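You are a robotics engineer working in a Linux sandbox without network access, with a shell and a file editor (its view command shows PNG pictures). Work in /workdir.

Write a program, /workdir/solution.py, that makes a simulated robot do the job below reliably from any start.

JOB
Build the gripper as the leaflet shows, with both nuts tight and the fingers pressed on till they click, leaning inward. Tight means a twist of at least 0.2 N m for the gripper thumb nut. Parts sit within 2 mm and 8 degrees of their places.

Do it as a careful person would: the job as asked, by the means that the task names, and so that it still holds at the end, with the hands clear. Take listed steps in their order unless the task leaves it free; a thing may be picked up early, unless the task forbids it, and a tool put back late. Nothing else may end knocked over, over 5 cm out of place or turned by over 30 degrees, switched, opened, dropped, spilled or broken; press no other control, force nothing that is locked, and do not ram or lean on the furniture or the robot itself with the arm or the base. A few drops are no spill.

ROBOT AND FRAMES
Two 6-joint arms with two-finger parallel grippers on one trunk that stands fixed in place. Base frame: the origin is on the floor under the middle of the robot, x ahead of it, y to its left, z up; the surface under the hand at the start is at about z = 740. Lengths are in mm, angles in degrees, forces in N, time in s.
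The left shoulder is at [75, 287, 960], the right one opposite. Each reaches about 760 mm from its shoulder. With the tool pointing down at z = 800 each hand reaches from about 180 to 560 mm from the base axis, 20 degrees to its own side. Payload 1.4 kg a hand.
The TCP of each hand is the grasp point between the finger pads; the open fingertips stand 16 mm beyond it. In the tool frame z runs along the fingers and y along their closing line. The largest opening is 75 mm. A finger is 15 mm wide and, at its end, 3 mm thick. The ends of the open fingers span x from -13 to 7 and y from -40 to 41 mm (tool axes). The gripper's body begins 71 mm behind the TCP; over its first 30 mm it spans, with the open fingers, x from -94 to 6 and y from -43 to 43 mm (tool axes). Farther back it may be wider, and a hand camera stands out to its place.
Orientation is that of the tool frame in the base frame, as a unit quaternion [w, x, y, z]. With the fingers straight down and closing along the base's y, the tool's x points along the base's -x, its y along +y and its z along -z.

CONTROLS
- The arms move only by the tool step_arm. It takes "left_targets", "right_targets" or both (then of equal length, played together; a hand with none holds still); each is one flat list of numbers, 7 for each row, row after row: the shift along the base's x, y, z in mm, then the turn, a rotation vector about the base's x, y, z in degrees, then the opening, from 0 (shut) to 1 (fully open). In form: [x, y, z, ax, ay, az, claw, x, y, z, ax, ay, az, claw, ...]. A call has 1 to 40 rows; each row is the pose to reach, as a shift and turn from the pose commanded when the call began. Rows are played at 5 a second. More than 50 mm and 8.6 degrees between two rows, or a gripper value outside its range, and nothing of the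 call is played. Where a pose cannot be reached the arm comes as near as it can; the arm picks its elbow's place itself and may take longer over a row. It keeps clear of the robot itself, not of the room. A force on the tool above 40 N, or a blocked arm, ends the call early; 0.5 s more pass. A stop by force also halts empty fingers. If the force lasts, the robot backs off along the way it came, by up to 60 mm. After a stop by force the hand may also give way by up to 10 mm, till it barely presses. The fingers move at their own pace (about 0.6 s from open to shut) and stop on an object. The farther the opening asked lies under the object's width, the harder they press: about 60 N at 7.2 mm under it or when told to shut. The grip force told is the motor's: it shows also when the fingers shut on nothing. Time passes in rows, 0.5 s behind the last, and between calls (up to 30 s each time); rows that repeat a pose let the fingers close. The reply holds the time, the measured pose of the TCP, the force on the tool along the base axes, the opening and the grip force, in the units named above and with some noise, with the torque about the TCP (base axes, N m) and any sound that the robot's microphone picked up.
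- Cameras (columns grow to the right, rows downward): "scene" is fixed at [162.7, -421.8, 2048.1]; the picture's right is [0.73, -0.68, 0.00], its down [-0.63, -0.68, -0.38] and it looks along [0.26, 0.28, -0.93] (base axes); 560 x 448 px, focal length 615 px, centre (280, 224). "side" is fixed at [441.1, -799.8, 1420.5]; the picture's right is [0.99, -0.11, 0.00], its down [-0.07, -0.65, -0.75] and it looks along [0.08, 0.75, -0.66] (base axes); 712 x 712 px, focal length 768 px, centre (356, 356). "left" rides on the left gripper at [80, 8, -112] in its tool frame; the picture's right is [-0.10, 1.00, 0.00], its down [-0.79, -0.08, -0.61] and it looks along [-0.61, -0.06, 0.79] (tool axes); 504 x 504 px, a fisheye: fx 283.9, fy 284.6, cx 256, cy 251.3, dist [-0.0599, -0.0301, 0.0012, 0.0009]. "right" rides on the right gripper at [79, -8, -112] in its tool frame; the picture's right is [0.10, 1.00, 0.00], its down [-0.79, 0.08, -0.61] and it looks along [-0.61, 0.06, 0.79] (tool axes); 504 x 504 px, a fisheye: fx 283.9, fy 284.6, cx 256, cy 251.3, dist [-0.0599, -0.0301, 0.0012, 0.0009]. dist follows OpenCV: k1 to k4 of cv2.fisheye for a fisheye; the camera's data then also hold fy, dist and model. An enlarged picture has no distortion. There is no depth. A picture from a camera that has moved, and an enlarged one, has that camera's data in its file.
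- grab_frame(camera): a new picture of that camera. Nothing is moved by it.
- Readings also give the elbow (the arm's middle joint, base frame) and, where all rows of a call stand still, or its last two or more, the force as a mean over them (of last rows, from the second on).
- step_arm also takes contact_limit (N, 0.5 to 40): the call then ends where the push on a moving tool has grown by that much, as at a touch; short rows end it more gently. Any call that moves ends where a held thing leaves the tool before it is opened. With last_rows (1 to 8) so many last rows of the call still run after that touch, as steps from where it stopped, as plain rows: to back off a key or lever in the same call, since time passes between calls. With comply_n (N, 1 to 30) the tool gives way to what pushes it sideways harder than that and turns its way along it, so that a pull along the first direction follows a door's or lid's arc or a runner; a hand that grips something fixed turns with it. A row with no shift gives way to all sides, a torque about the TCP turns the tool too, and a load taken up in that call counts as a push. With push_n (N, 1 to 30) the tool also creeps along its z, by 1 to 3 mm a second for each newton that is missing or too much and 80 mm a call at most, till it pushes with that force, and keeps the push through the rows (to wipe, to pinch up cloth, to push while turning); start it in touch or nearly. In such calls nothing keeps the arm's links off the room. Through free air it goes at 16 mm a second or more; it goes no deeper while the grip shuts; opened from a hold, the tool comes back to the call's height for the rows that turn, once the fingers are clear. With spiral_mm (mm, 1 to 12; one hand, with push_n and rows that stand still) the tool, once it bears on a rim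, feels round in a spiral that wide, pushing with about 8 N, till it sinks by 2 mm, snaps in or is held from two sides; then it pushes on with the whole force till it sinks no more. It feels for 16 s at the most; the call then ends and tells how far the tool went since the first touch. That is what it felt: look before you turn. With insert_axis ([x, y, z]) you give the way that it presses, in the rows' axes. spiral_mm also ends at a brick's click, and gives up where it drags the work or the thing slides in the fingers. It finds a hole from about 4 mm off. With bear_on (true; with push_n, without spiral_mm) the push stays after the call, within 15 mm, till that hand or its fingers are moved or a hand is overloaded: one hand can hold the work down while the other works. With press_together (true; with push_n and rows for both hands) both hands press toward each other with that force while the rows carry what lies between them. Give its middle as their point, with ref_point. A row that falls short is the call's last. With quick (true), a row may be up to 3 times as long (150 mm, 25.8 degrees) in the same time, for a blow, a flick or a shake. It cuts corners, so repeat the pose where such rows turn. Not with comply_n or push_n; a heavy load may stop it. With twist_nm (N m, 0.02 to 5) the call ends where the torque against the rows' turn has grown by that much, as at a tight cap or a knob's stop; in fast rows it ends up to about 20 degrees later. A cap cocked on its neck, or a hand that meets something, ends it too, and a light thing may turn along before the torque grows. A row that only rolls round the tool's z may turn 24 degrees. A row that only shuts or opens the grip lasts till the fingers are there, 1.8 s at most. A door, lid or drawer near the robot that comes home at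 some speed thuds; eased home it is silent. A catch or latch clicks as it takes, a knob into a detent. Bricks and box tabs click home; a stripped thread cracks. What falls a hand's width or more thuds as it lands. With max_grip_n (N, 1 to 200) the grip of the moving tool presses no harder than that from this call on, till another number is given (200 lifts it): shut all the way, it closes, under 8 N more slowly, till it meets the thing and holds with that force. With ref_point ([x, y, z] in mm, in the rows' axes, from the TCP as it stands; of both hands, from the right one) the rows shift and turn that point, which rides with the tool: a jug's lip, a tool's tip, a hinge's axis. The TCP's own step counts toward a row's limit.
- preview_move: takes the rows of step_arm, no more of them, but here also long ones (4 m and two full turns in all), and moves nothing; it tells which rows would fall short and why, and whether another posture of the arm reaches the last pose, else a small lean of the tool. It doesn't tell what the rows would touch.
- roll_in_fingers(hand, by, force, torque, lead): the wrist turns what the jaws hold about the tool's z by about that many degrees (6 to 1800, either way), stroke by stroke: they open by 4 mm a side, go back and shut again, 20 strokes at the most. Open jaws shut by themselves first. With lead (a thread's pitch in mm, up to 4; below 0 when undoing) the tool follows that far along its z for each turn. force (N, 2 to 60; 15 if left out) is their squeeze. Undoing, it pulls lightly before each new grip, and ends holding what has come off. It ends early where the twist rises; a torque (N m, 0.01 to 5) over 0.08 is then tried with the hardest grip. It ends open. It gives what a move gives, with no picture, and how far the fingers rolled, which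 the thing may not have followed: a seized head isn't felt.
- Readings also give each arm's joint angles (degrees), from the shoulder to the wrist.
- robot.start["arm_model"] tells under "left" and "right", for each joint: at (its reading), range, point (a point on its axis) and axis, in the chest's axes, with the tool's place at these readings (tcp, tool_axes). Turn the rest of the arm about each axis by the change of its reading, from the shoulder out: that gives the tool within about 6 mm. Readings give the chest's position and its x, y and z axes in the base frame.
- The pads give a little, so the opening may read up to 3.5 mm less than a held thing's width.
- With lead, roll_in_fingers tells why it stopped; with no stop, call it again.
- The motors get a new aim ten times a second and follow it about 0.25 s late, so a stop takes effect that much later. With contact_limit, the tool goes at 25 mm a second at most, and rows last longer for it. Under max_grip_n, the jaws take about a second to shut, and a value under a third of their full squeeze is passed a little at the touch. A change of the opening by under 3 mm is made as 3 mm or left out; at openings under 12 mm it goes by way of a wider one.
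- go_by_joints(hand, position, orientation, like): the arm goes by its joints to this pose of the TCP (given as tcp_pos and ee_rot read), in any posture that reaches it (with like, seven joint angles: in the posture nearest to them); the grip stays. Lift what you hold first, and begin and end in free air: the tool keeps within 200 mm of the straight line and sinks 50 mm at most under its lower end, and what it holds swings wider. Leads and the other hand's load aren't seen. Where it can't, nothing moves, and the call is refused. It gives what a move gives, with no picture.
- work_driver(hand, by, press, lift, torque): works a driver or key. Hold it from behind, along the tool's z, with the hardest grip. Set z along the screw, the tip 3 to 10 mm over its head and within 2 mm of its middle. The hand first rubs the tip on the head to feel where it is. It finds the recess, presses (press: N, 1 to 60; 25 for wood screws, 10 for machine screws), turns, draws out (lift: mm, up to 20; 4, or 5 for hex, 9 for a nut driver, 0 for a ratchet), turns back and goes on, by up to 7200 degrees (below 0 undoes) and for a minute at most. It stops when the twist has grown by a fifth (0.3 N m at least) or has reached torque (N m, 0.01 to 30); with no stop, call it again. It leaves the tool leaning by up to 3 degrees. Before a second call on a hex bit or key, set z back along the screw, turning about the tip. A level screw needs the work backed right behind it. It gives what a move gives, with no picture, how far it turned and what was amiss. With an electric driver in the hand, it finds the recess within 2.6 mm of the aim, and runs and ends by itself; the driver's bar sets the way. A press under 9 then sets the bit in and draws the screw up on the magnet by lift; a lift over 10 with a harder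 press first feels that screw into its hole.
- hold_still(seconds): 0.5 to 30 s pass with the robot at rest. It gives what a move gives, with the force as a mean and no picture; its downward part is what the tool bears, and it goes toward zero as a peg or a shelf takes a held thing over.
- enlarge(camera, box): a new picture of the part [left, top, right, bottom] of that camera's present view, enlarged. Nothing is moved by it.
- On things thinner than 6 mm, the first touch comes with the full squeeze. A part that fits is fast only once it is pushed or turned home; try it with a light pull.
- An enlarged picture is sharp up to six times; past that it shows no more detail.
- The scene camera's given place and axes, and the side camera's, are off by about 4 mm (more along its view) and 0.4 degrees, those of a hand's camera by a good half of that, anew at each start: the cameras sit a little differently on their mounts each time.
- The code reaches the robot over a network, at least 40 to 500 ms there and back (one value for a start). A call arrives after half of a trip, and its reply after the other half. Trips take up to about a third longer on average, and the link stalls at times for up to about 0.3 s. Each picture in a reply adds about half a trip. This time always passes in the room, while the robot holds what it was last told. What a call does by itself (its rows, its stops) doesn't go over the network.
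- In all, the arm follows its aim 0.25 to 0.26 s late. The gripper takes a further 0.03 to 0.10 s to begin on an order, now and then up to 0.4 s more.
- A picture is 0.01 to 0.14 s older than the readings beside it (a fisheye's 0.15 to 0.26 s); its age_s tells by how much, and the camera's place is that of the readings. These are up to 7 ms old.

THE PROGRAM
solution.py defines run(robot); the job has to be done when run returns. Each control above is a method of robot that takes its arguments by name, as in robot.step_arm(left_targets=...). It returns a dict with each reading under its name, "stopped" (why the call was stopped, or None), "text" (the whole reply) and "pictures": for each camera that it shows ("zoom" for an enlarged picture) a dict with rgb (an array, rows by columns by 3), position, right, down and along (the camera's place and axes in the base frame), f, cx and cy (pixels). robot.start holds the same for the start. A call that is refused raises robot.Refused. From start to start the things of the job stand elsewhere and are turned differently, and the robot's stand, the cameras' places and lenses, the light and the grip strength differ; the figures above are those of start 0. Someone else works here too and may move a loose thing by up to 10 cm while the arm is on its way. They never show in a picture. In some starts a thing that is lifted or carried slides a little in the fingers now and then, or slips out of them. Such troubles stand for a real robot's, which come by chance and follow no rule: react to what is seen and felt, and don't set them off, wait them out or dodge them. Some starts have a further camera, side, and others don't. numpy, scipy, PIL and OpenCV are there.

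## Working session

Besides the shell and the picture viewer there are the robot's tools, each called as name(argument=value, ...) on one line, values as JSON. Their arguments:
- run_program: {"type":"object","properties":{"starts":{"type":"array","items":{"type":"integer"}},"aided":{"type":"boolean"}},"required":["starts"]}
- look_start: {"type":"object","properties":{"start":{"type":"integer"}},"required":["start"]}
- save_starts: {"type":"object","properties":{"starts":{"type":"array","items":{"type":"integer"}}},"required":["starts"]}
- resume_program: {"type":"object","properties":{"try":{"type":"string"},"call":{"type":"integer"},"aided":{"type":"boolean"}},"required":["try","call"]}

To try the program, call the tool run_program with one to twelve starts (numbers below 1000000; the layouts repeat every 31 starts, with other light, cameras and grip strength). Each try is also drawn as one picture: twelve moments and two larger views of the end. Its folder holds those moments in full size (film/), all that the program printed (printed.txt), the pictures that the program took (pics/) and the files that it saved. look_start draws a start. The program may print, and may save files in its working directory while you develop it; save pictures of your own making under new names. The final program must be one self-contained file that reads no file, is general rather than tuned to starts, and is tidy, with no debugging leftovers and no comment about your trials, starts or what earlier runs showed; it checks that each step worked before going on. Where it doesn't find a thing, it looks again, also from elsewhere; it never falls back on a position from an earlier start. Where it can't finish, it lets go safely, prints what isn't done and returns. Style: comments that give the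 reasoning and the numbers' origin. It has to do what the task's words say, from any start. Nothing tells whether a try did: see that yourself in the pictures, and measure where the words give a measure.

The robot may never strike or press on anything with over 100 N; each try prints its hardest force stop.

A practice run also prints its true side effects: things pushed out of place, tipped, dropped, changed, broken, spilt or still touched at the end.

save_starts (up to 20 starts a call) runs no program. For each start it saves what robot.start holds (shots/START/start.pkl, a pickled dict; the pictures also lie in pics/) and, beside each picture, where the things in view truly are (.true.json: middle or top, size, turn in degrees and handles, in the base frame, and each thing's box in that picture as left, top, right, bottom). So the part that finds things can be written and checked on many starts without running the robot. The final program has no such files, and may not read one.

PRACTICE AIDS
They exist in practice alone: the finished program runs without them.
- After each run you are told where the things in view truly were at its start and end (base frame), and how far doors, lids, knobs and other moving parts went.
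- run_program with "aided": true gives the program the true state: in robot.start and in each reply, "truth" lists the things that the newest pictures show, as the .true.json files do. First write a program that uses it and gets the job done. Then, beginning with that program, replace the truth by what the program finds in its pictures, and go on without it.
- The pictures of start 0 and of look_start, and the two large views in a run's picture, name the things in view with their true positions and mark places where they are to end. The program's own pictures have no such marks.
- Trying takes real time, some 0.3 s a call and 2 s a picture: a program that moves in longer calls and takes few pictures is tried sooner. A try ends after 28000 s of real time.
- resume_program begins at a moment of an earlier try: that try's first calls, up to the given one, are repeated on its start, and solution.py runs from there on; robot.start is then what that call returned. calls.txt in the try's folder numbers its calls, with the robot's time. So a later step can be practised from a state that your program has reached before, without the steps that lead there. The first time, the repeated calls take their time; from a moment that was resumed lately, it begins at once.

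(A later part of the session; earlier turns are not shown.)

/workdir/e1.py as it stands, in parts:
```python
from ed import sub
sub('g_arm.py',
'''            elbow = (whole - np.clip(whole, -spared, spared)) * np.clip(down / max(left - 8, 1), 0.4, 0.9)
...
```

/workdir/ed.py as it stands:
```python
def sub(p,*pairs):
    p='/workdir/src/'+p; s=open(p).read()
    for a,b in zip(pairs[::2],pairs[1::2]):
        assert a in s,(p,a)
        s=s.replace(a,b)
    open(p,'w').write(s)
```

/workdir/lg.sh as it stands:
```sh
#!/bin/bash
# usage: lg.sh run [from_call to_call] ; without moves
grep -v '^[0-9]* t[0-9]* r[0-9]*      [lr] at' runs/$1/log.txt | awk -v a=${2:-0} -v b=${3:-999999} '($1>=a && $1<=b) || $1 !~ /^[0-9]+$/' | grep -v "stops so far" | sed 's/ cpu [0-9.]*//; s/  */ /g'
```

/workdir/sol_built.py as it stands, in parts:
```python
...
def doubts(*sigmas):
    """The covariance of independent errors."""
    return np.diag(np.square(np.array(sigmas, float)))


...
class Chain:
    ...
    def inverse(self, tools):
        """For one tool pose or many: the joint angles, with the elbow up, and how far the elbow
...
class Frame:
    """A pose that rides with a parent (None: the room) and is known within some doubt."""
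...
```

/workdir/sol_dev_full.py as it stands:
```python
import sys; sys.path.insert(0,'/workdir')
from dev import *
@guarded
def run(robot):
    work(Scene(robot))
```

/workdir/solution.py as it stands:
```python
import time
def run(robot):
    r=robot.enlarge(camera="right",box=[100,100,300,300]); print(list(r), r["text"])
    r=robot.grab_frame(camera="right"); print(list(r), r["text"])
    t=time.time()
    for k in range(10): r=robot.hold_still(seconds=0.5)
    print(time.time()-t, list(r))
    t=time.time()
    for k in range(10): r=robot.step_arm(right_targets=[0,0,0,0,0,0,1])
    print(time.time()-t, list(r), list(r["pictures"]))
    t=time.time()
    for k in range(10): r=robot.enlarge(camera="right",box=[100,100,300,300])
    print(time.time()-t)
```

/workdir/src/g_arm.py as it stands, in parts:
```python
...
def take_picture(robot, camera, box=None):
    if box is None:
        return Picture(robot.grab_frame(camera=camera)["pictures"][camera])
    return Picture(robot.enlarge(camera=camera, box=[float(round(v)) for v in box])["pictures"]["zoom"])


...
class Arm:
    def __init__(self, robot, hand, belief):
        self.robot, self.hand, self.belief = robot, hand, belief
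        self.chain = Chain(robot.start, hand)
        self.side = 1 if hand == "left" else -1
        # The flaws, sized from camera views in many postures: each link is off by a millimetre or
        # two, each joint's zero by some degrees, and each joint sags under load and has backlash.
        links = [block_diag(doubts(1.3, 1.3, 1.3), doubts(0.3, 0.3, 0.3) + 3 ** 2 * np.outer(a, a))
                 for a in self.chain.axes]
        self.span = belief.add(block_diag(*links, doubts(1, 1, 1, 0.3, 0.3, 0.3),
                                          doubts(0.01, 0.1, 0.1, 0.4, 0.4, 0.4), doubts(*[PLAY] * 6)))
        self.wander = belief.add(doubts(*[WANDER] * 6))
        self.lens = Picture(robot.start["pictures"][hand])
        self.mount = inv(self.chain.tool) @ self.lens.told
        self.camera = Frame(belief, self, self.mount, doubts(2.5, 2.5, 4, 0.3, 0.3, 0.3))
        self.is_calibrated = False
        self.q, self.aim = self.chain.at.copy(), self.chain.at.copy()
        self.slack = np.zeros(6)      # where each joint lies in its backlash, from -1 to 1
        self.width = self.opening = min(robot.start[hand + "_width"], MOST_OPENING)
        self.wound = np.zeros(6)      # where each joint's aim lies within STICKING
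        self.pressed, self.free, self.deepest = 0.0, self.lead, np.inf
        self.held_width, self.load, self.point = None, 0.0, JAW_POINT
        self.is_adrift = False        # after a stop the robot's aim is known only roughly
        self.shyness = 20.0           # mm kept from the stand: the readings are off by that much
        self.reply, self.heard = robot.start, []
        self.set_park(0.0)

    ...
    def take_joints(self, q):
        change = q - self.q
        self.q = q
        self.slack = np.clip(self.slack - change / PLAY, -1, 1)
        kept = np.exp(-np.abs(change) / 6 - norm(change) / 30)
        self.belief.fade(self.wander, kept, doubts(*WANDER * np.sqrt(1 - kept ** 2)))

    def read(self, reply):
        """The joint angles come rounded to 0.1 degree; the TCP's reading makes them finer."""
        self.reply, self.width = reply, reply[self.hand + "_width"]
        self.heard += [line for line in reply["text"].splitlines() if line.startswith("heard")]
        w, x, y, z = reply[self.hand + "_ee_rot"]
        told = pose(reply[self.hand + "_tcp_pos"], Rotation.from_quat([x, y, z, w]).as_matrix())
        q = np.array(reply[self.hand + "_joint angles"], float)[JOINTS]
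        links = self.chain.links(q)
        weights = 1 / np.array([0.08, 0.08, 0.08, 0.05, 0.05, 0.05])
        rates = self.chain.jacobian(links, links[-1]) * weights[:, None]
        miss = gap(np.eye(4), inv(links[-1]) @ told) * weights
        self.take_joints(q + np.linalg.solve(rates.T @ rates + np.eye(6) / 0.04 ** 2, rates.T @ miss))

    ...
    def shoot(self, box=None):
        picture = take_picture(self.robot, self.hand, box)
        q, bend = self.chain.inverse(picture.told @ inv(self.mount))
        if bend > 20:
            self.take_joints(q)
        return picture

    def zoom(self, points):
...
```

run_program(starts=[0])

```text
start 0: the program ran to its end; ended at 24 s after 32 calls; force stops 0; side effects: none; picture: runs/038_start0/film.png
truly, at the start (base frame, mm): gripper body middle [520.0, -96.0, 784.0], turned -83.0 degrees; servo motor middle [548.0, 89.0, 770.0], turned -91.0 degrees; guide frame middle [622.0, 153.0, 752.0], turned -91.0 degrees; brass pinion middle [530.0, 170.0, 749.0], turned 75.0 degrees; slotted cover middle [622.0, -345.0, 755.0], turned -90.0 degrees; brass spacer middle [551.0, 234.0, 750.0], turned -91.0 degrees; toothed slider middle [484.0, 177.0, 759.0], turned -91.0 degrees; rubber fingertip middle [474.0, -381.0, 757.0], turned -96.0 degrees; brass spacer middle [483.0, 236.0, 750.0], turned -91.0 degrees; toothed slider middle [482.0, 89.0, 759.0], turned -91.0 degrees; rubber fingertip middle [542.0, -350.0, 757.0], turned 145.0 degrees; gripper thumb nut middle [519.0, -390.0, 751.0], turned 5.0 degrees; gripper finger middle [545.0, -277.0, 772.0], turned -90.0 degrees; gripper thumb nut middle [531.0, -434.0, 751.0], turned 12.0 degrees; gripper finger middle [480.0, -266.0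, 754.0], turned 22.0 degrees; gripper drive tray middle [555.0, 154.0, 746.0], turned -91.0 degrees
truly, at the end (base frame, mm): gripper body middle [520.0, -96.0, 784.0], turned -83.0 degrees; servo motor middle [548.0, 89.0, 770.0], turned -91.0 degrees; guide frame middle [622.0, 153.0, 752.0], turned -91.0 degrees; brass pinion middle [530.0, 170.0, 749.0], turned 75.0 degrees; slotted cover middle [622.0, -345.0, 755.0], turned -90.0 degrees; brass spacer middle [551.0, 234.0, 750.0], turned -91.0 degrees; toothed slider middle [484.0, 177.0, 759.0], turned -91.0 degrees; rubber fingertip middle [474.0, -381.0, 757.0], turned -96.0 degrees; brass spacer middle [483.0, 236.0, 750.0], turned -91.0 degrees; toothed slider middle [482.0, 89.0, 759.0], turned -91.0 degrees; rubber fingertip middle [542.0, -350.0, 757.0], turned 145.0 degrees; gripper thumb nut middle [519.0, -390.0, 751.0], turned 5.0 degrees; gripper finger middle [545.0, -277.0, 772.0], turned -90.0 degrees; gripper thumb nut middle [531.0, -434.0, 751.0], turned 12.0 degrees; gripper finger middle [480.0, -266.0, 754.0], turned 22.0 degrees; gripper drive tray middle [555.0, 154.0, 746.0], turned -91.0 degrees
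['stopped', 'text', '1.92 times; it has an f, cx and cy of its own', 'pictures'] 1.92 times; it has an f, cx and cy of its own
['stopped', 'text', 'taken', 'pictures'] taken
4.964858531951904 ['stopped', 'text', 'time_s', 'left_tcp_pos', 'left_ee_rot', 'left_wrist_force', 'left_mean force', 'left_wrist_torque', 'left_width', 'left_gripper_force', 'left_joint angles', 'left_elbow', 'right_tcp_pos', 'right_ee_rot', 'right_wrist_force', 'right_mean force', 'right_wrist_torque', 'right_width', 'right_gripper_force', 'right_joint angles', 'right_elbow', 'chest position', 'chest axes', 'pictures']
3.91115665435791 ['stopped', 'text', 'time_s', 'left_tcp_pos', 'left_ee_rot', 'left_wrist_force', 'left_mean force', 'left_wrist_torque', 'left_width', 'left_gripper_force', 'left_joint angles', 'left_elbow', 'right_tcp_pos', 'right_ee_rot', 'right_wrist_force', 'right_mean force', 'right_wrist_torque', 'right_width', 'right_gripper_force', 'right_joint angles', 'right_elbow', "right joints allow a turn about the tool's z of", 'chest position', 'chest axes', 'pictures'] []
6.076340436935425
```

```bash
cd /workdir && cp sol_dev_full.py solution.py && python - <<'EOF'
from ed import sub
sub('g_arm.py','''        picture = take_picture(self.robot, self.hand, box)
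        q, bend = self.chain.inverse(picture.told @ inv(self.mount))
        if bend > 20:
            self.take_joints(q)
        return picture
''','''        """The arm creeps on after a move and a picture is up to 0.26 s old, so it first comes to rest."""
        if not self.is_at_rest:
            self.read(self.robot.hold_still(seconds=0.5))
            self.is_at_rest = True
        return take_picture(self.robot, self.hand, box)
''','''        self.reply, self.width = reply, reply[self.hand + "_width"]
''','''        self.reply, self.width, self.is_at_rest = reply, reply[self.hand + "_width"], False
''','''        self.mount = inv(self.chain.tool) @ self.lens.told
        self.camera = Frame(belief, self, self.mount, doubts(2.5, 2.5, 4, 0.3, 0.3, 0.3))
        self.is_calibrated = False
''','''        self.camera = Frame(belief, self, inv(self.chain.tool) @ self.lens.told, doubts(2.5, 2.5, 4, 0.3, 0.3, 0.3))
        self.is_calibrated, self.is_at_rest = False, True
''')
EOF
grep -n "\.mount\|take_joints\|\.told" src/*.py; ./lg.sh 037_start1022 2148 2400 | cut -c1-190 | head -120
```

```text
src/c_view.py:12:        self.told = pose(data["position"], Rotation.from_matrix(axes).as_matrix())
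src/g_arm.py:28:        self.camera = Frame(belief, None, self.lens.told, doubts(4, 4, 8, 0.4, 0.4, 0.4))
src/g_arm.py:82:        self.camera = Frame(belief, self, inv(self.chain.tool) @ self.lens.told, doubts(2.5, 2.5, 4, 0.3, 0.3, 0.3))
src/g_arm.py:165:    def take_joints(self, q):
src/g_arm.py:183:        self.take_joints(q + np.linalg.solve(rates.T @ rates + np.eye(6) / 0.04 ** 2, rates.T @ miss))
2148 t2481 r4474 m510 tip +0 q 0.74 n 134 d [0.08 -0.27 -0.02 -0.32 0.11 0.06] sd [0.13 0.30 0.49] sw 0.3%
2148 t2481 r4474 BUILT tip True [-0.12 -0.86 0.07 -0.49 0.18 0.20] False
2148 t2481 r4474 CHECKPOINT 2148 step 14 tip 2
2148 t2481 r4474 PLAN tip right cost 8.77 width 21.00 goal 0 tilt 19.98 20.25
2148 t2481 r4474 way 0
2150 t2487 r4479 m511 tip +0 q 0.69 n 134 d [3.76 2.64 -0.06 -0.10 0.07 0.30] sd [0.23 0.30 0.41] sw -1.0%
2156 t2491 r4483 m512 tip +0 q 0.69 n 134 d [0.25 -0.07 -0.04 -0.15 0.09 -0.12] sd [0.18 0.25 0.28] sw -1.1%
2162 t2496 r4486 m513 tip +0 q 0.72 n 134 d [-0.18 -0.31 -0.37 -0.17 0.14 -0.09] sd [0.17 0.22 0.23] sw -1.2%
2173 t2506 r4498 m514 tip +0 held q 0.76 n 93 d [-0.62 -0.68 1.80 -2.96 1.94 0.06] sd [0.27 0.35 0.36] sw -0.8%
2173 t2506 r4498 CHECKPOINT 2173 held tip
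2173 t2506 r4498 way 0
2175 t2512 r4509 m515 body +13 q 0.49 n 237 d [0.05 -0.34 -0.36 -0.11 0.01 -0.08] sd [0.17 0.18 0.21] sw -0.1%
2175 t2512 r4509 m516 slider +0 q 0.52 n 31 d [1.55 4.08 0.02 -0.13 0.05 -0.02] sd [0.16 0.19 0.26] sw -0.5%
2175 t2512 r4509 m517 slider +0 q 0.64 n 15 d [-1.41 -2.78 -0.11 -0.01 0.01 0.05] sd [0.20 0.26 0.30] sw -0.7%
2175 t2512 r4509 m518 finger +0 q 0.65 n 212 d [-2.28 -5.64 0.10 0.08 -0.03 0.07] sd [0.23 0.28 0.35] sw 0.1%
2175 t2512 r4509 m519 finger +0 q 0.69 n 157 d [0.04 0.02 -0.01 0.04 0.01 0.07] sd [0.14 0.16 0.23] sw 0.9%
2175 t2512 r4509 m520 tip +0 q 0.90 n 49 d [0.17 0.22 0.10 0.11 0.07 0.12] sd [0.23 0.19 0.39] sw 0.5%
2176 t2512 r4511 m521 tip +0 held q 0.68 n 117 d [-0.69 -1.11 0.90 -0.15 -0.11 -0.28] sd [0.14 0.28 0.24] sw 0.2%
2182 t2518 r4520 m522 tip +0 held q 0.71 n 118 d [-0.16 -0.25 0.20 0.03 -0.02 -0.01] sd [0.12 0.24 0.19] sw 0.5%
2182 t2518 r4521 m523 body +13 q 0.71 n 130 d [0.22 -0.43 0.09 -0.06 -0.02 -0.11] sd [0.20 0.22 0.20] sw -0.1%
2182 t2518 r4521 m524 finger +0 q 0.77 n 77 d [-0.14 0.19 0.06 0.06 0.10 0.02] sd [0.14 0.25 0.26] sw 0.2%
2186 t2521 r4527 m525 tip +0 held q 0.70 n 118 d [-0.05 -0.08 0.07 -0.02 -0.03 -0.01] sd [0.10 0.22 0.16] sw 0.6%
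2186 t2521 r4527 m526 body +13 q 0.71 n 112 d [0.09 -0.21 -0.11 -0.00 -0.02 -0.08] sd [0.17 0.19 0.19] sw -0.1%
2186 t2521 r4527 m527 finger +0 q 0.75 n 39 d [-0.21 -0.39 -0.04 0.05 0.13 0.08] sd [0.13 0.24 0.22] sw 0.2%
2199 t2532 r4555 m528 tip +0 held q 0.70 n 118 d [-0.03 -0.02 0.07 0.07 -0.04 -0.01] sd [0.15 0.33 0.27] sw 0.7%
2199 t2532 r4556 m529 body +13 q 0.70 n 108 d [-0.36 0.59 0.06 0.13 -0.03 -0.24] sd [0.20 0.22 0.19] sw -0.1%
2199 t2532 r4556 m530 finger +0 q 0.76 n 33 d [0.22 0.74 -0.07 -0.02 0.05 0.03] sd [0.14 0.25 0.21] sw 0.2%
2199 t2532 r4556 touched tip [-0.09 -0.28 20.11 0.30 -0.34 -0.03]
2200 t2541 r4595 wiggled tip 9.84 [2.71 1.96 10.47]
2208 t2546 r4620 m531 tip +0 held q 0.76 n 74 d [0.55 0.90 -0.64 -0.10 -0.36 -0.43] sd [0.15 0.34 0.26] sw 0.3%
2208 t2546 r4620 m532 body +13 q 0.49 n 97 d [0.16 -0.83 -0.22 -0.02 0.06 -0.01] sd [0.20 0.23 0.20] sw -0.1%
2208 t2546 r4620 m533 finger +0 q 0.38 n 32 d [0.50 -0.33 -0.02 0.01 0.02 -0.05] sd [0.15 0.28 0.20] sw 0.2%
2208 t2546 r4620 touched tip [3.12 6.22 5.12 0.45 -1.28 -0.54]
2210 t2549 r4631 press 10.50 [-0.70 -0.29 -1.16 -0.14 -0.11 0.06] 20.40
2211 t2550 r4635 press 12.90 [-0.68 -0.22 -1.78 -0.08 -0.16 0.07] 20.40
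2212 t2551 r4639 press 13.80 [-0.79 -0.09 -2.72 -0.03 -0.20 0.14] 20.40
2213 t2551 r4644 press 15.80 [-1.31 0.36 -3.61 0.10 -0.20 0.24] 20.40
2214 t2552 r4648 press 17.80 [-1.14 0.39 -4.98 0.25 -0.35 0.21] 20.60
2215 t2553 r4652 press 18.60 [-1.24 0.76 -5.94 0.41 -0.38 0.26] 20.40
2216 t2554 r4655 press 20.30 [-1.22 0.83 -7.08 0.59 -0.41 0.28] 20.40
2217 t2555 r4658 press 22.30 [-1.17 1.19 -8.48 1.12 -0.17 0.33] 20.60
2224 t2560 r4671 m534 body +14 q 0.58 n 136 d [-4.45 -4.90 0.55 0.13 -0.14 0.20] sd [0.18 0.20 0.21] sw -0.1%
2224 t2560 r4671 m535 slider +0 q 0.14 n 20 NONE d [0.00 0.00 0.00 0.00 0.00 0.00] sd [0.21 0.29 0.25] sw -0.5%
2224 t2560 r4671 m536 slider +0 q 0.00 n 0 NONE d [0.00 0.00 0.00 0.00 0.00 0.00] sd [0.22 0.35 0.29] sw -0.7%
2224 t2560 r4671 m537 finger +0 q 0.00 n 0 NONE d [0.00 0.00 0.00 0.00 0.00 0.00] sd [0.23 0.35 0.28] sw 0.2%
2224 t2560 r4671 m538 finger +0 q 0.77 n 128 d [0.12 -0.21 0.09 0.05 -0.05 -0.09] sd [0.14 0.17 0.22] sw 0.9%
2224 t2560 r4671 m539 tip +0 q 0.67 n 41 d [1.48 0.51 0.25 -0.09 0.44 -0.25] sd [0.25 0.58 0.62] sw 10.7%
2224 t2560 r4671 m540 tip +0 q 0.76 n 134 d [-0.02 -0.07 0.00 -0.15 0.06 -0.00] sd [0.13 0.22 0.32] sw 0.5%
2225 t2560 r4673 m541 tip +0 q 0.71 n 104 d [1.55 2.19 10.39 -2.46 0.97 0.64] sd [0.19 0.45 0.51] sw 10.8%
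2225 t2560 r4673 BUILT tip True [2.48 2.00 10.61 -2.54 1.35 0.46] False
2225 t2560 r4673 way 0
2227 t2567 r4678 m542 body +14 q 0.47 n 250 d [4.79 3.13 -0.06 0.06 -0.26 0.39] sd [0.19 0.20 0.26] sw -0.1%
2227 t2567 r4678 m543 slider +0 q 0.00 n 0 NONE d [0.00 0.00 0.00 0.00 0.00 0.00] sd [0.21 0.31 0.32] sw -0.4%
2227 t2567 r4678 m544 slider +0 q 0.00 n 0 NONE d [0.00 0.00 0.00 0.00 0.00 0.00] sd [0.23 0.33 0.38] sw -0.6%
2227 t2567 r4678 m545 finger +0 q 0.37 n 152 d [-0.30 -1.52 0.47 -0.15 0.03 0.16] sd [0.18 0.18 0.37] sw 0.6%
2227 t2567 r4678 m546 finger +0 q 0.59 n 116 d [-2.55 -4.98 -0.27 -0.07 -0.13 -0.17] sd [0.15 0.23 0.31] sw 0.9%
2227 t2567 r4678 m547 tip +0 q 0.55 n 68 d [2.38 5.51 1.10 -0.62 -0.01 0.52] sd [0.29 0.24 0.62] sw 9.9%
2227 t2567 r4679 m548 tip +0 q 0.90 n 49 d [-2.11 -4.64 -0.26 -0.03 -0.11 -0.10] sd [0.18 0.30 0.47] sw 0.7%
2228 t2567 r4680 m549 tip +0 q 0.81 n 37 d [-0.52 -0.66 -11.43 1.46 -1.56 -0.18] sd [0.43 0.33 1.20] sw 10.0%
2228 t2567 r4680 BUILT tip True [5.08 8.15 -0.23 -1.57 -0.20 0.63] False
2228 t2567 r4680 way 0
2229 t2574 r4684 way 0
2231 t2581 r4690 m550 tip +0 q 0.52 n 134 d [0.36 -0.40 0.61 0.14 0.33 -0.33] sd [0.16 0.30 0.58] sw 9.8%
2237 t2585 r4695 m551 tip +0 q 0.49 n 134 d [-0.16 -0.09 0.50 -0.45 0.25 -0.26] sd [0.14 0.23 0.40] sw 9.8%
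2242 t2589 r4698 m552 tip +0 q 0.43 n 134 d [0.07 -0.26 0.11 -0.37 0.13 -0.10] sd [0.13 0.21 0.32] sw 9.8%
2252 t2597 r4710 m553 tip +0 held q 0.66 n 128 d [1.52 3.62 3.20 4.35 -1.11 0.13] sd [0.16 0.27 0.49] sw 3.8%
2257 t2601 r4724 m554 tip +0 held q 0.64 n 132 d [0.01 -0.08 -0.02 0.18 -0.01 0.06] sd [0.12 0.20 0.33] sw 3.6%
2257 t2601 r4724 way 0
2259 t2604 r4729 m555 body +13 q 0.47 n 266 d [0.18 0.62 0.63 -0.04 0.09 -0.01] sd [0.19 0.18 0.26] sw -0.0%
2259 t2604 r4729 m556 slider +0 q 0.55 n 37 d [1.10 0.61 -0.67 0.04 -0.07 0.13] sd [0.20 0.20 0.31] sw -0.5%
2259 t2604 r4729 m557 slider +0 q 0.34 n 71 d [0.46 1.06 -0.18 -0.15 0.05 -0.04] sd [0.18 0.17 0.37] sw -0.7%
2259 t2604 r4729 m558 finger +0 q 0.23 n 277 NONE d [0.00 0.00 0.00 0.00 0.00 0.00] sd [0.24 0.25 0.36] sw 0.6%
2259 t2604 r4729 m559 finger +0 q 0.49 n 155 d [-0.20 -0.21 0.20 -0.06 0.05 -0.01] sd [0.19 0.20 0.31] sw 1.0%
2259 t2604 r4729 m560 tip +0 q 0.83 n 56 d [-0.36 -0.27 0.60 0.03 -0.20 -0.02] sd [0.28 0.27 0.42] sw 0.7%
2260 t2604 r4731 m561 tip +0 held q 0.66 n 134 d [-0.01 -0.05 -0.03 -0.02 0.08 -0.02] sd [0.10 0.17 0.26] sw 3.9%
2264 t2608 r4737 m562 tip +0 held q 0.66 n 134 d [0.01 -0.01 -0.02 0.01 -0.01 0.04] sd [0.09 0.15 0.23] sw 3.9%
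2264 t2608 r4738 m563 body +13 q 0.36 n 107 d [-0.22 0.37 0.10 0.15 0.01 -0.18] sd [0.20 0.22 0.25] sw -0.0%
2264 t2608 r4738 m564 finger +0 q 0.32 n 213 d [0.27 -0.12 0.41 0.05 -0.14 -0.09] sd [0.12 0.17 0.29] sw 0.5%
2270 t2613 r4745 m565 tip +0 held q 0.60 n 133 d [0.02 0.01 0.04 0.08 -0.06 0.02] sd [0.08 0.14 0.20] sw 3.9%
2270 t2613 r4745 m566 body +13 q 0.33 n 101 d [-0.12 0.35 -0.04 0.07 0.06 -0.10] sd [0.18 0.20 0.22] sw -0.0%
2270 t2613 r4745 m567 finger +0 q 0.32 n 183 d [0.35 -0.34 0.26 -0.07 -0.09 -0.07] sd [0.12 0.16 0.25] sw 0.4%
2289 t2628 r4782 m568 tip +0 held q 0.53 n 134 d [-0.11 -0.27 0.08 -1.91 0.79 -0.21] sd [0.12 0.25 0.36] sw 4.0%
2289 t2628 r4782 m569 body +13 q 0.38 n 108 d [-0.04 0.52 -0.04 -0.02 0.04 0.15] sd [0.21 0.23 0.21] sw -0.0%
2289 t2628 r4782 m570 finger +0 q 0.30 n 116 NONE d [0.00 0.00 0.00 0.00 0.00 0.00] sd [0.26 0.40 0.26] sw 0.4%
2289 t2628 r4782 touched tip [-0.53 1.45 2.47 -2.02 0.39 -0.28]
2291 t2631 r4794 press 11.70 [0.58 0.53 -0.71 0.01 -0.28 0.15] 20.40
2292 t2631 r4798 press 13.50 [0.74 0.90 -1.05 -0.20 -0.68 0.25] 20.40
2293 t2632 r4801 press 14.20 [0.40 0.86 -1.27 -0.57 -0.82 0.24] 20.40
2294 t2633 r4804 press 15.40 [0.54 0.96 -1.52 -0.53 -0.86 0.24] 20.40
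2295 t2634 r4809 press 16.80 [0.54 0.90 -1.74 -0.47 -1.01 0.27] 20.40
2296 t2635 r4814 press 16.50 [0.64 1.00 -1.88 -0.44 -1.06 0.36] 20.40
2297 t2636 r4817 press 20.50 [0.37 0.44 -1.91 -0.36 -1.27 0.39] 20.40
2298 t2636 r4821 press 21.40 [0.30 0.36 -1.92 -0.36 -1.26 0.30] 20.40
2299 t2637 r4825 press 24.00 [0.39 0.25 -2.13 -0.38 -1.28 0.29] 20.40
2306 t2643 r4839 m571 body +14 q 0.49 n 172 d [-0.01 -0.40 0.30 -0.14 0.00 0.02] sd [0.18 0.18 0.22] sw -0.0%
2306 t2643 r4839 m572 slider +0 q 0.00 n 0 NONE d [0.00 0.00 0.00 0.00 0.00 0.00] sd [0.19 0.26 0.28] sw -0.5%
2306 t2643 r4840 m573 slider +0 q 0.30 n 93 d [-0.00 0.17 -0.05 -0.04 0.04 0.05] sd [0.15 0.18 0.33] sw -0.6%
2306 t2643 r4840 m574 finger +0 q 0.41 n 109 d [-3.58 -8.60 0.27 -0.04 0.01 -0.10] sd [0.14 0.21 0.28] sw 0.3%
2306 t2643 r4840 m575 finger +0 q 0.47 n 20 d [0.10 0.35 -0.33 0.01 0.06 0.05] sd [0.14 0.21 0.28] sw 1.0%
2306 t2643 r4840 m576 tip +0 q 0.64 n 68 d [3.54 6.08 -0.15 0.76 0.68 -0.22] sd [0.23 0.47 0.90] sw 7.1%
2306 t2643 r4840 m577 tip +0 q 0.85 n 67 d [-0.07 -0.04 0.09 0.14 -0.09 -0.04] sd [0.15 0.29 0.37] sw 0.6%
2307 t2643 r4841 m578 tip +0 q 0.42 n 79 NONE d [0.00 0.00 0.00 0.00 0.00 0.00] sd [0.23 0.47 0.90] sw 7.1%
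2307 t2643 r4841 BUILT tip False [7.01 15.11 -0.07 0.74 0.63 -0.12] False
2307 t2643 r4841 way 0
2309 t2651 r4847 m579 body +14 q 0.54 n 238 d [0.35 0.16 0.23 0.01 -0.07 0.05] sd [0.17 0.19 0.24] sw -0.0%
2309 t2651 r4847 m580 slider +0 q 0.00 n 0 NONE d [0.00 0.00 0.00 0.00 0.00 0.00] sd [0.19 0.24 0.30] sw -0.5%
2309 t2651 r4847 m581 slider +0 q 0.00 n 0 NONE d [0.00 0.00 0.00 0.00 0.00 0.00] sd [0.20 0.24 0.35] sw -0.6%
2309 t2651 r4847 m582 finger +0 q 0.27 n 238 NONE d [0.00 0.00 0.00 0.00 0.00 0.00] sd [0.22 0.30 0.32] sw 0.2%
2309 t2651 r4847 m583 finger +0 q 0.52 n 137 d [-0.17 -0.21 0.04 -0.01 0.07 0.00] sd [0.15 0.15 0.30] sw 0.9%
2309 t2651 r4847 m584 tip +0 q 0.52 n 51 d [-0.52 -0.60 -0.68 0.71 -0.18 0.05] sd [0.32 0.33 0.74] sw 6.1%
2309 t2651 r4847 m585 tip +0 q 0.72 n 61 d [0.20 0.04 0.08 0.03 0.16 0.21] sd [0.16 0.14 0.38] sw 0.7%
2310 t2651 r4849 m586 tip +0 q 0.47 n 51 d [-0.19 -0.32 -0.32 0.29 0.08 0.35] sd [0.24 0.24 0.55] sw 5.7%
2310 t2651 r4849 BUILT tip True [6.48 14.63 -0.73 1.67 0.54 0.25] False
2310 t2651 r4849 way 0
2312 t2659 r4854 m587 tip +0 q 0.35 n 134 NONE d [0.00 0.00 0.00 0.00 0.00 0.00] sd [0.40 0.47 0.64] sw 5.7%
2312 t2659 r4854 TROUBLE the tip isn't where it was
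2312 t2659 r4854 CHECKPOINT 2312 trouble
2315 t2662 r4857 way 0
2317 t2669 r4864 m588 tray +0 q 0.70 n 451 d [-0.00 -0.02 0.03 0.02 0.04 0.00] sd [0.17 0.09 0.52] sw 0.2%
2318 t2669 r4864 m589 tray +0 q 0.72 n 452 d [0.00 -0.01 -0.01 -0.01 0.00 -0.00] sd [0.19 0.16 0.56] sw 0.5%
```

```bash
cd /workdir && cat src/l_find.py
```

```text
from k_skill import *
# ---------------------------------------------------------------------------------------------
# Finding things anew: by their colours and outlines in a view of the table from above, and then
# by their edges
# ---------------------------------------------------------------------------------------------
MAT_COLOUR = np.array([-0.41, 0.12, -0.31])      # red, blue and brightness, as TopView.paint has them
PAINTS = {"body": "light", "servo": "dark", "spacer": "brass", "frame": "blue", "pinion": "brass",
          "slider": "light", "cover": "dark", "nut": "brass", "finger": "light", "tip": "orange"}


class TopView:
    """Pictures of one camera, thrown onto the table's plane. Rows run along x, columns along y."""

    def __init__(self, camera, pictures, low, high, pitch, farthest=np.inf):
        self.eye, self.low, self.pitch = camera[:3, 3], np.array(low, float), pitch
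        cells = np.stack(np.meshgrid(*(np.arange(n) for n in (high - self.low) / pitch), indexing="ij"), -1)
        self.points = self.point(cells)
        self.rgb, self.seen = np.zeros(self.points.shape, np.float32), np.zeros(cells.shape[:2], bool)
        ahead = apply(inv(camera), self.points)
        for picture in pictures:
            pixels = picture.project(ahead)
            shown = picture.shows(pixels, 2) & (ahead[..., 2] > 20) & (np.linalg.norm(ahead, axis=-1) < farthest)
            smooth = cv2.GaussianBlur(picture.rgb.astype(np.float32), (0, 0), 0.7)
            self.rgb[shown] = cv2.remap(smooth, pixels.astype(np.float32), None, cv2.INTER_LINEAR)[shown]
            self.seen |= shown
        # The mat is green; all else here is grey or has at least as much red as green, or is blue.
        r, g, b = np.moveaxis(self.rgb + 1, -1, 0)
        self.is_mat = self.seen & (g - r > 0.08 * (r + g + b)) & (b < 1.3 * g)

    def point(self, cell):
        flat = self.low + self.pitch * np.asarray(cell, float)
        return np.concatenate([flat, np.full(flat.shape[:-1] + (1,), MAT_Z + TRAY_FLOOR)], -1)

    def cells(self, points):
        """Where points of the room show."""
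        flat = self.eye[:2] + (points[:, :2] - self.eye[:2]) * (
            (self.eye[2] - MAT_Z - TRAY_FLOOR) / (self.eye[2] - points[:, 2:]))
        return (flat - self.low) / self.pitch

    def outline(self, parts, first=(0, 0), size=None):
        """For each cell of the view, or of a window in it, which of some (shape, pose) covers it:
        the uppermost, counted from 1."""
        covered = np.zeros(self.seen.shape if size is None else size, np.uint8)
        solids = [(number, apply(place, solid.corners))
                  for number, (shape, place) in enumerate(parts, 1) for solid in shape.solids]
        for number, corners in sorted(solids, key=lambda solid: solid[1][:, 2].max()):
            cells = np.round(16 * (self.cells(corners) - first)[:, ::-1]).astype(np.int32)
            cv2.fillConvexPoly(covered, cv2.convexHull(cells), number, shift=4)
        return covered

    def blank(self, cells, colours):
        """Takes these colours out of some cells and out of their next neighbours."""
        self.paints[(cv2.dilate(np.uint8(cells), np.ones((5, 5))) > 0) & np.isin(self.paints, colours)] = ""

    def paint(self, trays):
        """Sorts the cells by colour. Colours are taken as logarithms and against the trays' beige,
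        which takes out the light and the camera's cast; the limits lie between the clusters that
        the parts form in enlarged pictures."""
        r, g, b = np.moveaxis(np.log(self.rgb + 8), -1, 0)
        colours = np.stack([r - g, b - g, (r + g + b) / 3], -1)
        in_tray = self.seen & (self.outline([(tray.shape, tray.pose) for tray in trays]) > 0)
        colours -= np.median(colours[self.is_mat], 0) - MAT_COLOUR
        is_beige = in_tray & (np.abs(colours[..., :2]).max(-1) < 0.06)
        if is_beige.sum() > 2000:
            colours[..., :2] -= np.median(colours[is_beige], 0)[:2]
        red, blue, bright = np.moveaxis(colours, -1, 0)
        is_mat = (red < -0.22) & (blue < 0.3)
        greyness = blue + 0.3 * red      # nil for beige, for the mat and for blends of the two
        # The light falls off across the table; shadows are left out of the reckoning of that.
        is_plain = is_lit = self.seen & (is_mat | is_beige & (greyness < 0.02))
        plain = bright - MAT_COLOUR[2] * is_mat
        for _ in range(3):
            total, share = (cv2.blur(np.float32(v * is_lit), (201, 201)) for v in (plain, 1))
            light = total / np.maximum(share, 0.01)
            is_lit = is_plain & (plain > light - 0.05)
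        bright = bright - light
        rules = {"blue": blue > 0.3,
                 "mat": is_mat,
                 "brass": (blue < -0.2) & (red < -0.55 * blue),
                 "orange": (blue < -0.2) & (red < -1.8 * blue),
                 "dark": (red > 0.15) | (bright < -0.5) & (greyness > 0.03),
                 "light": (greyness > 0.035) | (bright > 0.12) & (greyness > 0.015) | ~in_tray}
        self.paints = np.select([~self.seen, *rules.values()], ["", *rules], "beige")


def table_of(scene):
    """The corners of the part of the mat on which things may lie."""
    return np.array([200, scene.middle - 560]), np.array([690, scene.middle + 560])


def guess_trays(onlooker, middle=None):
    """The two places where a tray's outline is best filled with something else and ringed by mat.
    At first they stand square; later one may have been pushed to anywhere near their middle."""
    view = TopView(onlooker.camera.pose, [onlooker.shoot()], (200, -800), (850, 800), 4.0)
    other = (view.seen * (1 - 2.0 * view.is_mat)).astype(np.float32)
    offsets = np.stack(np.meshgrid(*[np.arange(-38, 39) * view.pitch] * 2, indexing="ij"), -1)
    most_yaw, aside = (9, 0) if middle is None else (45, view.points[..., 1] - middle)
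    yaws, scores = np.arange(-most_yaw, most_yaw + 1, 3.0) - 90, []
    for yaw in yaws:
        outside = (np.abs(offsets @ rot(Z * yaw)[:2, :2]) - SHAPES["tray"].half[:2]).max(-1)
        pattern = np.where(np.abs(outside) < 14, -np.sign(outside), 0.2 * (outside < 0))
        scores.append(cv2.filter2D(other, -1, pattern.astype(np.float32), borderType=cv2.BORDER_CONSTANT))
    # The trays stand on the mat between the robot's stand and the leaflet.
    is_barred = (np.abs(view.points[..., 0] - 500) > 130) | (np.abs(aside) > 380)
    scores, places = np.array(scores) - 1e4 * is_barred, []
    for _ in range(2):
        k, *cell = np.unravel_index(scores.argmax(), scores.shape)
        places.append(level(*view.point(cell)[:2], MAT_Z, yaws[k]))
        scores[:, np.linalg.norm(view.points - view.point(cell), axis=-1) < 240] = -1e5
    return sorted(places, key=lambda place: -place[1, 3])


def colours_of(scene, thing):
    return [PAINTS[t.name] for t in (thing, *scene.children(thing))]


def ground(scene, view, cell, name):
    """The point under a part whose middle shows in that cell: on the table, or on what is built."""
    far = view.point(cell)
    way = (view.eye - far) / (view.eye - far)[2]
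    if not scene.body.is_lost:
        points = far + np.arange(90, 10, -0.5)[:, None] * way - 8 * Z
        hits = np.any([shape.contains(apply(inv(place), points))
                       for shape, place in scene.shapes_of(scene.body, scene.body.pose)], 0)
        if hits.any():
            return points[hits.argmax()]
    return far + way * (scene.floor(far + 8 * way, name) - far[2])


def outline_matches(scene, view, thing, patch):
    """The ways in which the thing may lie in a patch of cells, as (score, pose). The score is near
    1 where its outline is filled with its colour, has none of that round it and covers the patch."""
    cells = np.argwhere(patch)
    middle = ground(scene, view, cells.mean(0), thing.name)
    reach = int(2 * thing.shape.radius / view.pitch) + 30
    first, last = cells.min(0) - reach, cells.max(0) + reach + 1
    paints, patch = (np.pad(a, reach)[first[0] + reach:last[0] + reach, first[1] + reach:last[1] + reach]
                     for a in (view.paints, patch))
    own = np.isin(paints, colours_of(scene, thing))
    # A slider's shaded sides look like the tray.
    filling = own - 0.6 * (paints == "mat") - (0.1 if thing.name == "slider" else 0.6) * (paints == "beige")
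    found = []
    for rest in thing.kind.rests[:1 if thing is scene.body else None]:
        period = 360 / sum((rest @ alike @ inv(rest))[2, 2] > 0.99 for alike in thing.kind.alike)
        ring = []
        for yaw in np.arange(0, period, min(200 / thing.shape.radius, 7.5) if period > 20 else period):
            place = level(*middle, yaw) @ rest
            parts = scene.shapes_of(thing, place)
            spread = view.cells(np.vstack([apply(at, shape.corners) for shape, at in parts]))
            corner, size = np.floor(spread.min(0)).astype(int) - 5, np.ptp(spread, axis=0).astype(int) + 12
            inside = np.float32(view.outline(parts, corner, np.minimum(size, last - first)) > 0)
            if not 0.3 * inside.sum() < len(cells) < 5 * inside.sum():
                continue
            around = cv2.dilate(inside, np.ones((9, 9))) - cv2.dilate(inside, np.ones((3, 3)))
            filled, spilled, covered = (cv2.matchTemplate(np.float32(values), pattern, cv2.TM_CCORR)
                                        for values, pattern in ((filling, inside), (own, around), (patch, inside)))
            scores = 0.6 * (filled - 0.7 * spilled) / inside.sum() + 0.4 * covered / len(cells)
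            best = np.unravel_index(scores.argmax(), scores.shape)
            # The nearer a part is to the eye, the less it has to move for a cell.
            nearness = (view.eye - apply(place, thing.shape.middle))[2] / (view.eye[2] - MAT_Z - TRAY_FLOOR)
            ring.append((scores.max(), shifted(place, np.r_[first + best - corner, 0] * view.pitch * nearness)))
        peaks = [match for k, match in enumerate(ring)
                 if match[0] >= max(ring[k - 1][0], ring[(k + 1) % len(ring)][0], 0.4)]
        found += sorted(peaks, key=lambda match: -match[0])[:int(np.ceil(period / 70))]
    return found


class Relief:
    """The heights of all that a fallen part may have come to lie on, in cells of 1 mm."""

    def __init__(self, scene):
        self.low, high = table_of(scene)
        self.heights = np.full(np.int32(high - self.low), MAT_Z, np.float32)
        for tray in scene.trays:
            self.cover(apply(tray.pose, RIM.corners))
            self.cover(apply(tray.pose, RIM.holes[0].corners * [1, 1, 0] + Z * TRAY_FLOOR))
        parts = [(RAILS, scene.trays[1].pose)] + [(thing.shape, thing.pose) for thing in scene.things]
        solids = [apply(place, solid.corners) for shape, place in parts for solid in shape.solids]
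        for corners in sorted(solids, key=lambda corners: corners[:, 2].max()):
            self.cover(corners)

    def cells(self, points):
        return np.int32(np.clip(points[:, :2] - self.low + 0.5, 0, np.array(self.heights.shape) - 1))

    def cover(self, corners):
        cv2.fillConvexPoly(self.heights, cv2.convexHull(self.cells(corners)[:, ::-1].copy()), corners[:, 2].max())

    def prop(self, thing, place):
        """Lets a thing down there and tips it for as long as that lets its weight sink. Tells by
        how much this ends higher, and the pose."""
        weight = apply(place, thing.kind.weight_at)

        def laid(turn):
            points = apply(turned(place, turn, weight), thing.shape.skin)
            return (self.heights[tuple(self.cells(points).T)] - points[:, 2]).max(), tuple(turn)

        best = laid(np.zeros(3))
        for _ in range(20 * (best[0] > 2)):
            best = min(best, *(laid(best[1] + rot(Z * way) @ X * 2) for way in range(0, 360, 20)))
        return best[0], shifted(turned(place, best[1], weight), Z * best[0])

    def leaning(self, thing, place, eye):
        """The pose in which a thing that seems to lie flat there is in fact propped up on something
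        else, and so nearer to the eye. None if nothing is under it."""
        if self.prop(thing, place)[0] > 2:
            ray = eye - place[:3, 3]
            tries = [(mm, *self.prop(thing, shifted(place, ray * [1, 1, 0] * mm / ray[2]))) for mm in (3, 7, 11)]
            return min(tries, key=lambda one: abs(one[0] - one[1]))[2]


def examine(scene, viewer, view, things, patch):
    """What a patch may be. Tells an enlarged picture of it, and for some names (merit, pose)."""
    matches = [(score, thing, place) for thing in things
               for score, place in outline_matches(scene, view, thing, patch)]
    if not matches:
        return None, {}
    matches.sort(key=lambda match: -match[0])
    top, thing, place = matches[0]
    middle, radius = apply(place, thing.shape.middle), thing.shape.radius
    picture = viewer.zoom(middle + (radius + 12) * np.vstack([np.eye(3), -np.eye(3)]))
    merits, relief = {}, Relief(scene)
    for score, thing, flat in matches[:16]:
        if score < top - 0.25 or norm(apply(flat, thing.shape.middle) - middle) > radius:
            continue
        for place, tilt in ((flat, 0.3), (relief.leaning(thing, flat, view.eye), 4)):
            if place is None:
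                continue
            axes = carried(pose(turn=place[:3, :3].T))
            doubt = axes @ doubts(2, 2, 0.3, tilt, tilt, 200 / thing.shape.radius) @ axes.T
            fit = locate([picture], inv(viewer.camera.pose) @ place, scene.shapes_of(thing, np.eye(4)),
                         [], doubt, thing.shape.middle)
            place = viewer.camera.pose @ fit.where
            overlap = -clearance([(thing.shape, place)], scene.obstacles(thing), 0)
            # Where it is hard to tell, a part is taken to stand upright and free, as nearly all come.
            merit = (fit.quality + 0.5 * score + 0.05 * (flat[2, 2] > 0.99) - 0.1 * (flat[2, 2] < -0.99)
                     - 0.01 * tilt - 0.1 * (overlap > 2.5))
            note("    hyp", thing.name, score, fit.quality, fit.count, place[:3, 3], place[2, :3], yaw_of(place), tilt, overlap, merit)
            if fit.quality > 0.4 and merit > merits.get(thing.name, (0.7,))[0]:
                merits[thing.name] = merit, place
    return picture, merits


def search(scene, viewer, view):
    """Looks for the lost parts among the patches of colour that no known thing accounts for."""
    if view.is_mat.sum() < 2000:
        return
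    view.paint(scene.trays)
    known = [thing for thing in scene.things if not (thing.parent is scene.body and scene.body.is_lost)]
    expected = np.array([""] + [PAINTS[thing.name] for thing in known])[
        view.outline([(thing.shape, thing.pose) for thing in known])]
    for colour in set(PAINTS.values()):
        view.blank(expected == colour, [colour])
    lost, sites = scene.lost, []
    for colour in dict.fromkeys(PAINTS[thing.name] for thing in lost):
        things = {thing.name: thing for thing in lost if PAINTS[thing.name] == colour}
        colours = [c for thing in things.values() for c in colours_of(scene, thing)]
        tried = np.zeros(view.seen.shape, bool)
        for _ in range(25):
            left = cv2.medianBlur(np.uint8(np.isin(view.paints, colours) & ~tried), 3)
            left = cv2.morphologyEx(left, cv2.MORPH_OPEN, np.ones((3, 3)))
            count, labels, stats, _ = cv2.connectedComponentsWithStats(left)
            areas = stats[1:, cv2.CC_STAT_AREA] * view.pitch ** 2
            if count < 2 or areas.max() < 70:      # a third of what a spacer covers
                break
            patch = labels == areas.argmax() + 1
            note("  patch", colour, areas.max(), view.point(np.argwhere(patch).mean(0)))
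            picture, merits = examine(scene, viewer, view, things.values(), patch)
            if merits:
                sites.append((picture, merits))
                name = max(merits, key=lambda name: merits[name][0])
                view.blank(view.outline(scene.shapes_of(things[name], merits[name][1])), ["light", "dark", *colours])
            else:
                tried |= patch
    worth = np.array([[merits.get(thing.name, (0,))[0] for _, merits in sites] for thing in lost])
    for row, column in zip(*linear_sum_assignment(worth, maximize=True)) if sites else ():
        if worth[row, column]:
            thing, (picture, merits) = lost[row], sites[column]
            place = merits[thing.name][1]
            flat = resting(thing, place, scene.floor(apply(place, thing.shape.middle), thing.name))
            is_propped = np.abs(gap(flat, place)[2:]).max() > 3
            thing.lay(place if is_propped else flat, 15, 4)
            thing.blur(is_propped * thing.in_own_axes(doubts(0, 0, 2, 4, 4, 0), place[:3, 3]))
            if not scene.measure(viewer.camera, [picture], thing, scene.children(thing)):
                thing.lose()
            note("FOUND", thing.name, worth[row, column], thing.pose[:3, 3], thing.pose[2, :3], yaw_of(thing.pose))


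def search_from_hand(scene, arm):
    view = TopView(arm.camera.pose, [arm.shoot()], *table_of(scene), 1.0, farthest=520)
    search(scene, arm, view)


def viewpoint(arm, point, height, unlike=None):
    """The easiest upright tool pose over a point, turned well away from another pose if so asked."""
    tools = np.array([within_reach(arm, level(*point[:2], height, yaw) @ pose(turn=rot(Y * 180)))
                      for yaw in range(0, 360, 15)])
    costs = arm.strain(tools) + np.linalg.norm(tools[:, :2, 3] - point[:2], axis=1) / 10
    heading = arm.pose[:3, 0] if unlike is None else -unlike[:3, 0]
    costs -= 2 * tools[:, :3, 0] @ heading
    return tools[costs.argmin()] if np.isfinite(costs.min()) else None


def find_trays(scene):
    for onlooker in scene.onlookers:
        if any(tray.is_lost for tray in scene.trays):
            for tray, place in zip(scene.trays, guess_trays(onlooker, scene.middle)):
                if tray.is_lost:
                    tray.lay(place, 15, 3)
                    picture = onlooker.zoom(corners_of(tray, 20))
                    tray.is_lost = not scene.measure(onlooker.camera, [picture], tray, least=0.35)


def survey(scene):
    """Checks that all loose things lie where they are thought to, and looks for those that don't."""
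    for arm in scene.arms:
        park(scene, arm)
    first = scene.onlookers[0]
    for thing in scene.trays + scene.children(None):
        if not thing.is_lost and not scene.measure(first.camera, [first.zoom(corners_of(thing, 25))], thing,
                                                   scene.children(thing), thing.sliding(4, 6), LEAST_QUALITY):
            thing.lose()
    find_trays(scene)
    low, high = table_of(scene)
    points = np.array(list(product(*map(np.linspace, low, high, (25, 55)), [MAT_Z])))
    for onlooker in scene.onlookers:
        if scene.lost:
            search(scene, onlooker, TopView(onlooker.camera.pose, onlooker.tiles(points), low, high, 1.0))


def search_with_hands(scene):
    """From over the place where a lost part was last, and then from over all the table."""
    low, high = table_of(scene)
    low, high = low + [100, 200], high - [190, 200]
    last = [np.clip(thing.pose[:2, 3], low, high) for thing in scene.lost if thing.pose[2, 3] > 0]
    for point in last + list(product((high[0], low[0]), np.linspace(low[1], high[1], 5))):
        arm = scene.arms[int(point[1] < 0)]
        tool = viewpoint(arm, np.array(point), 930)
        if scene.lost and tool is not None:
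            park(scene, arm.other)
            travel(scene, arm, tool, MOST_OPENING)
            search_from_hand(scene, arm)
```

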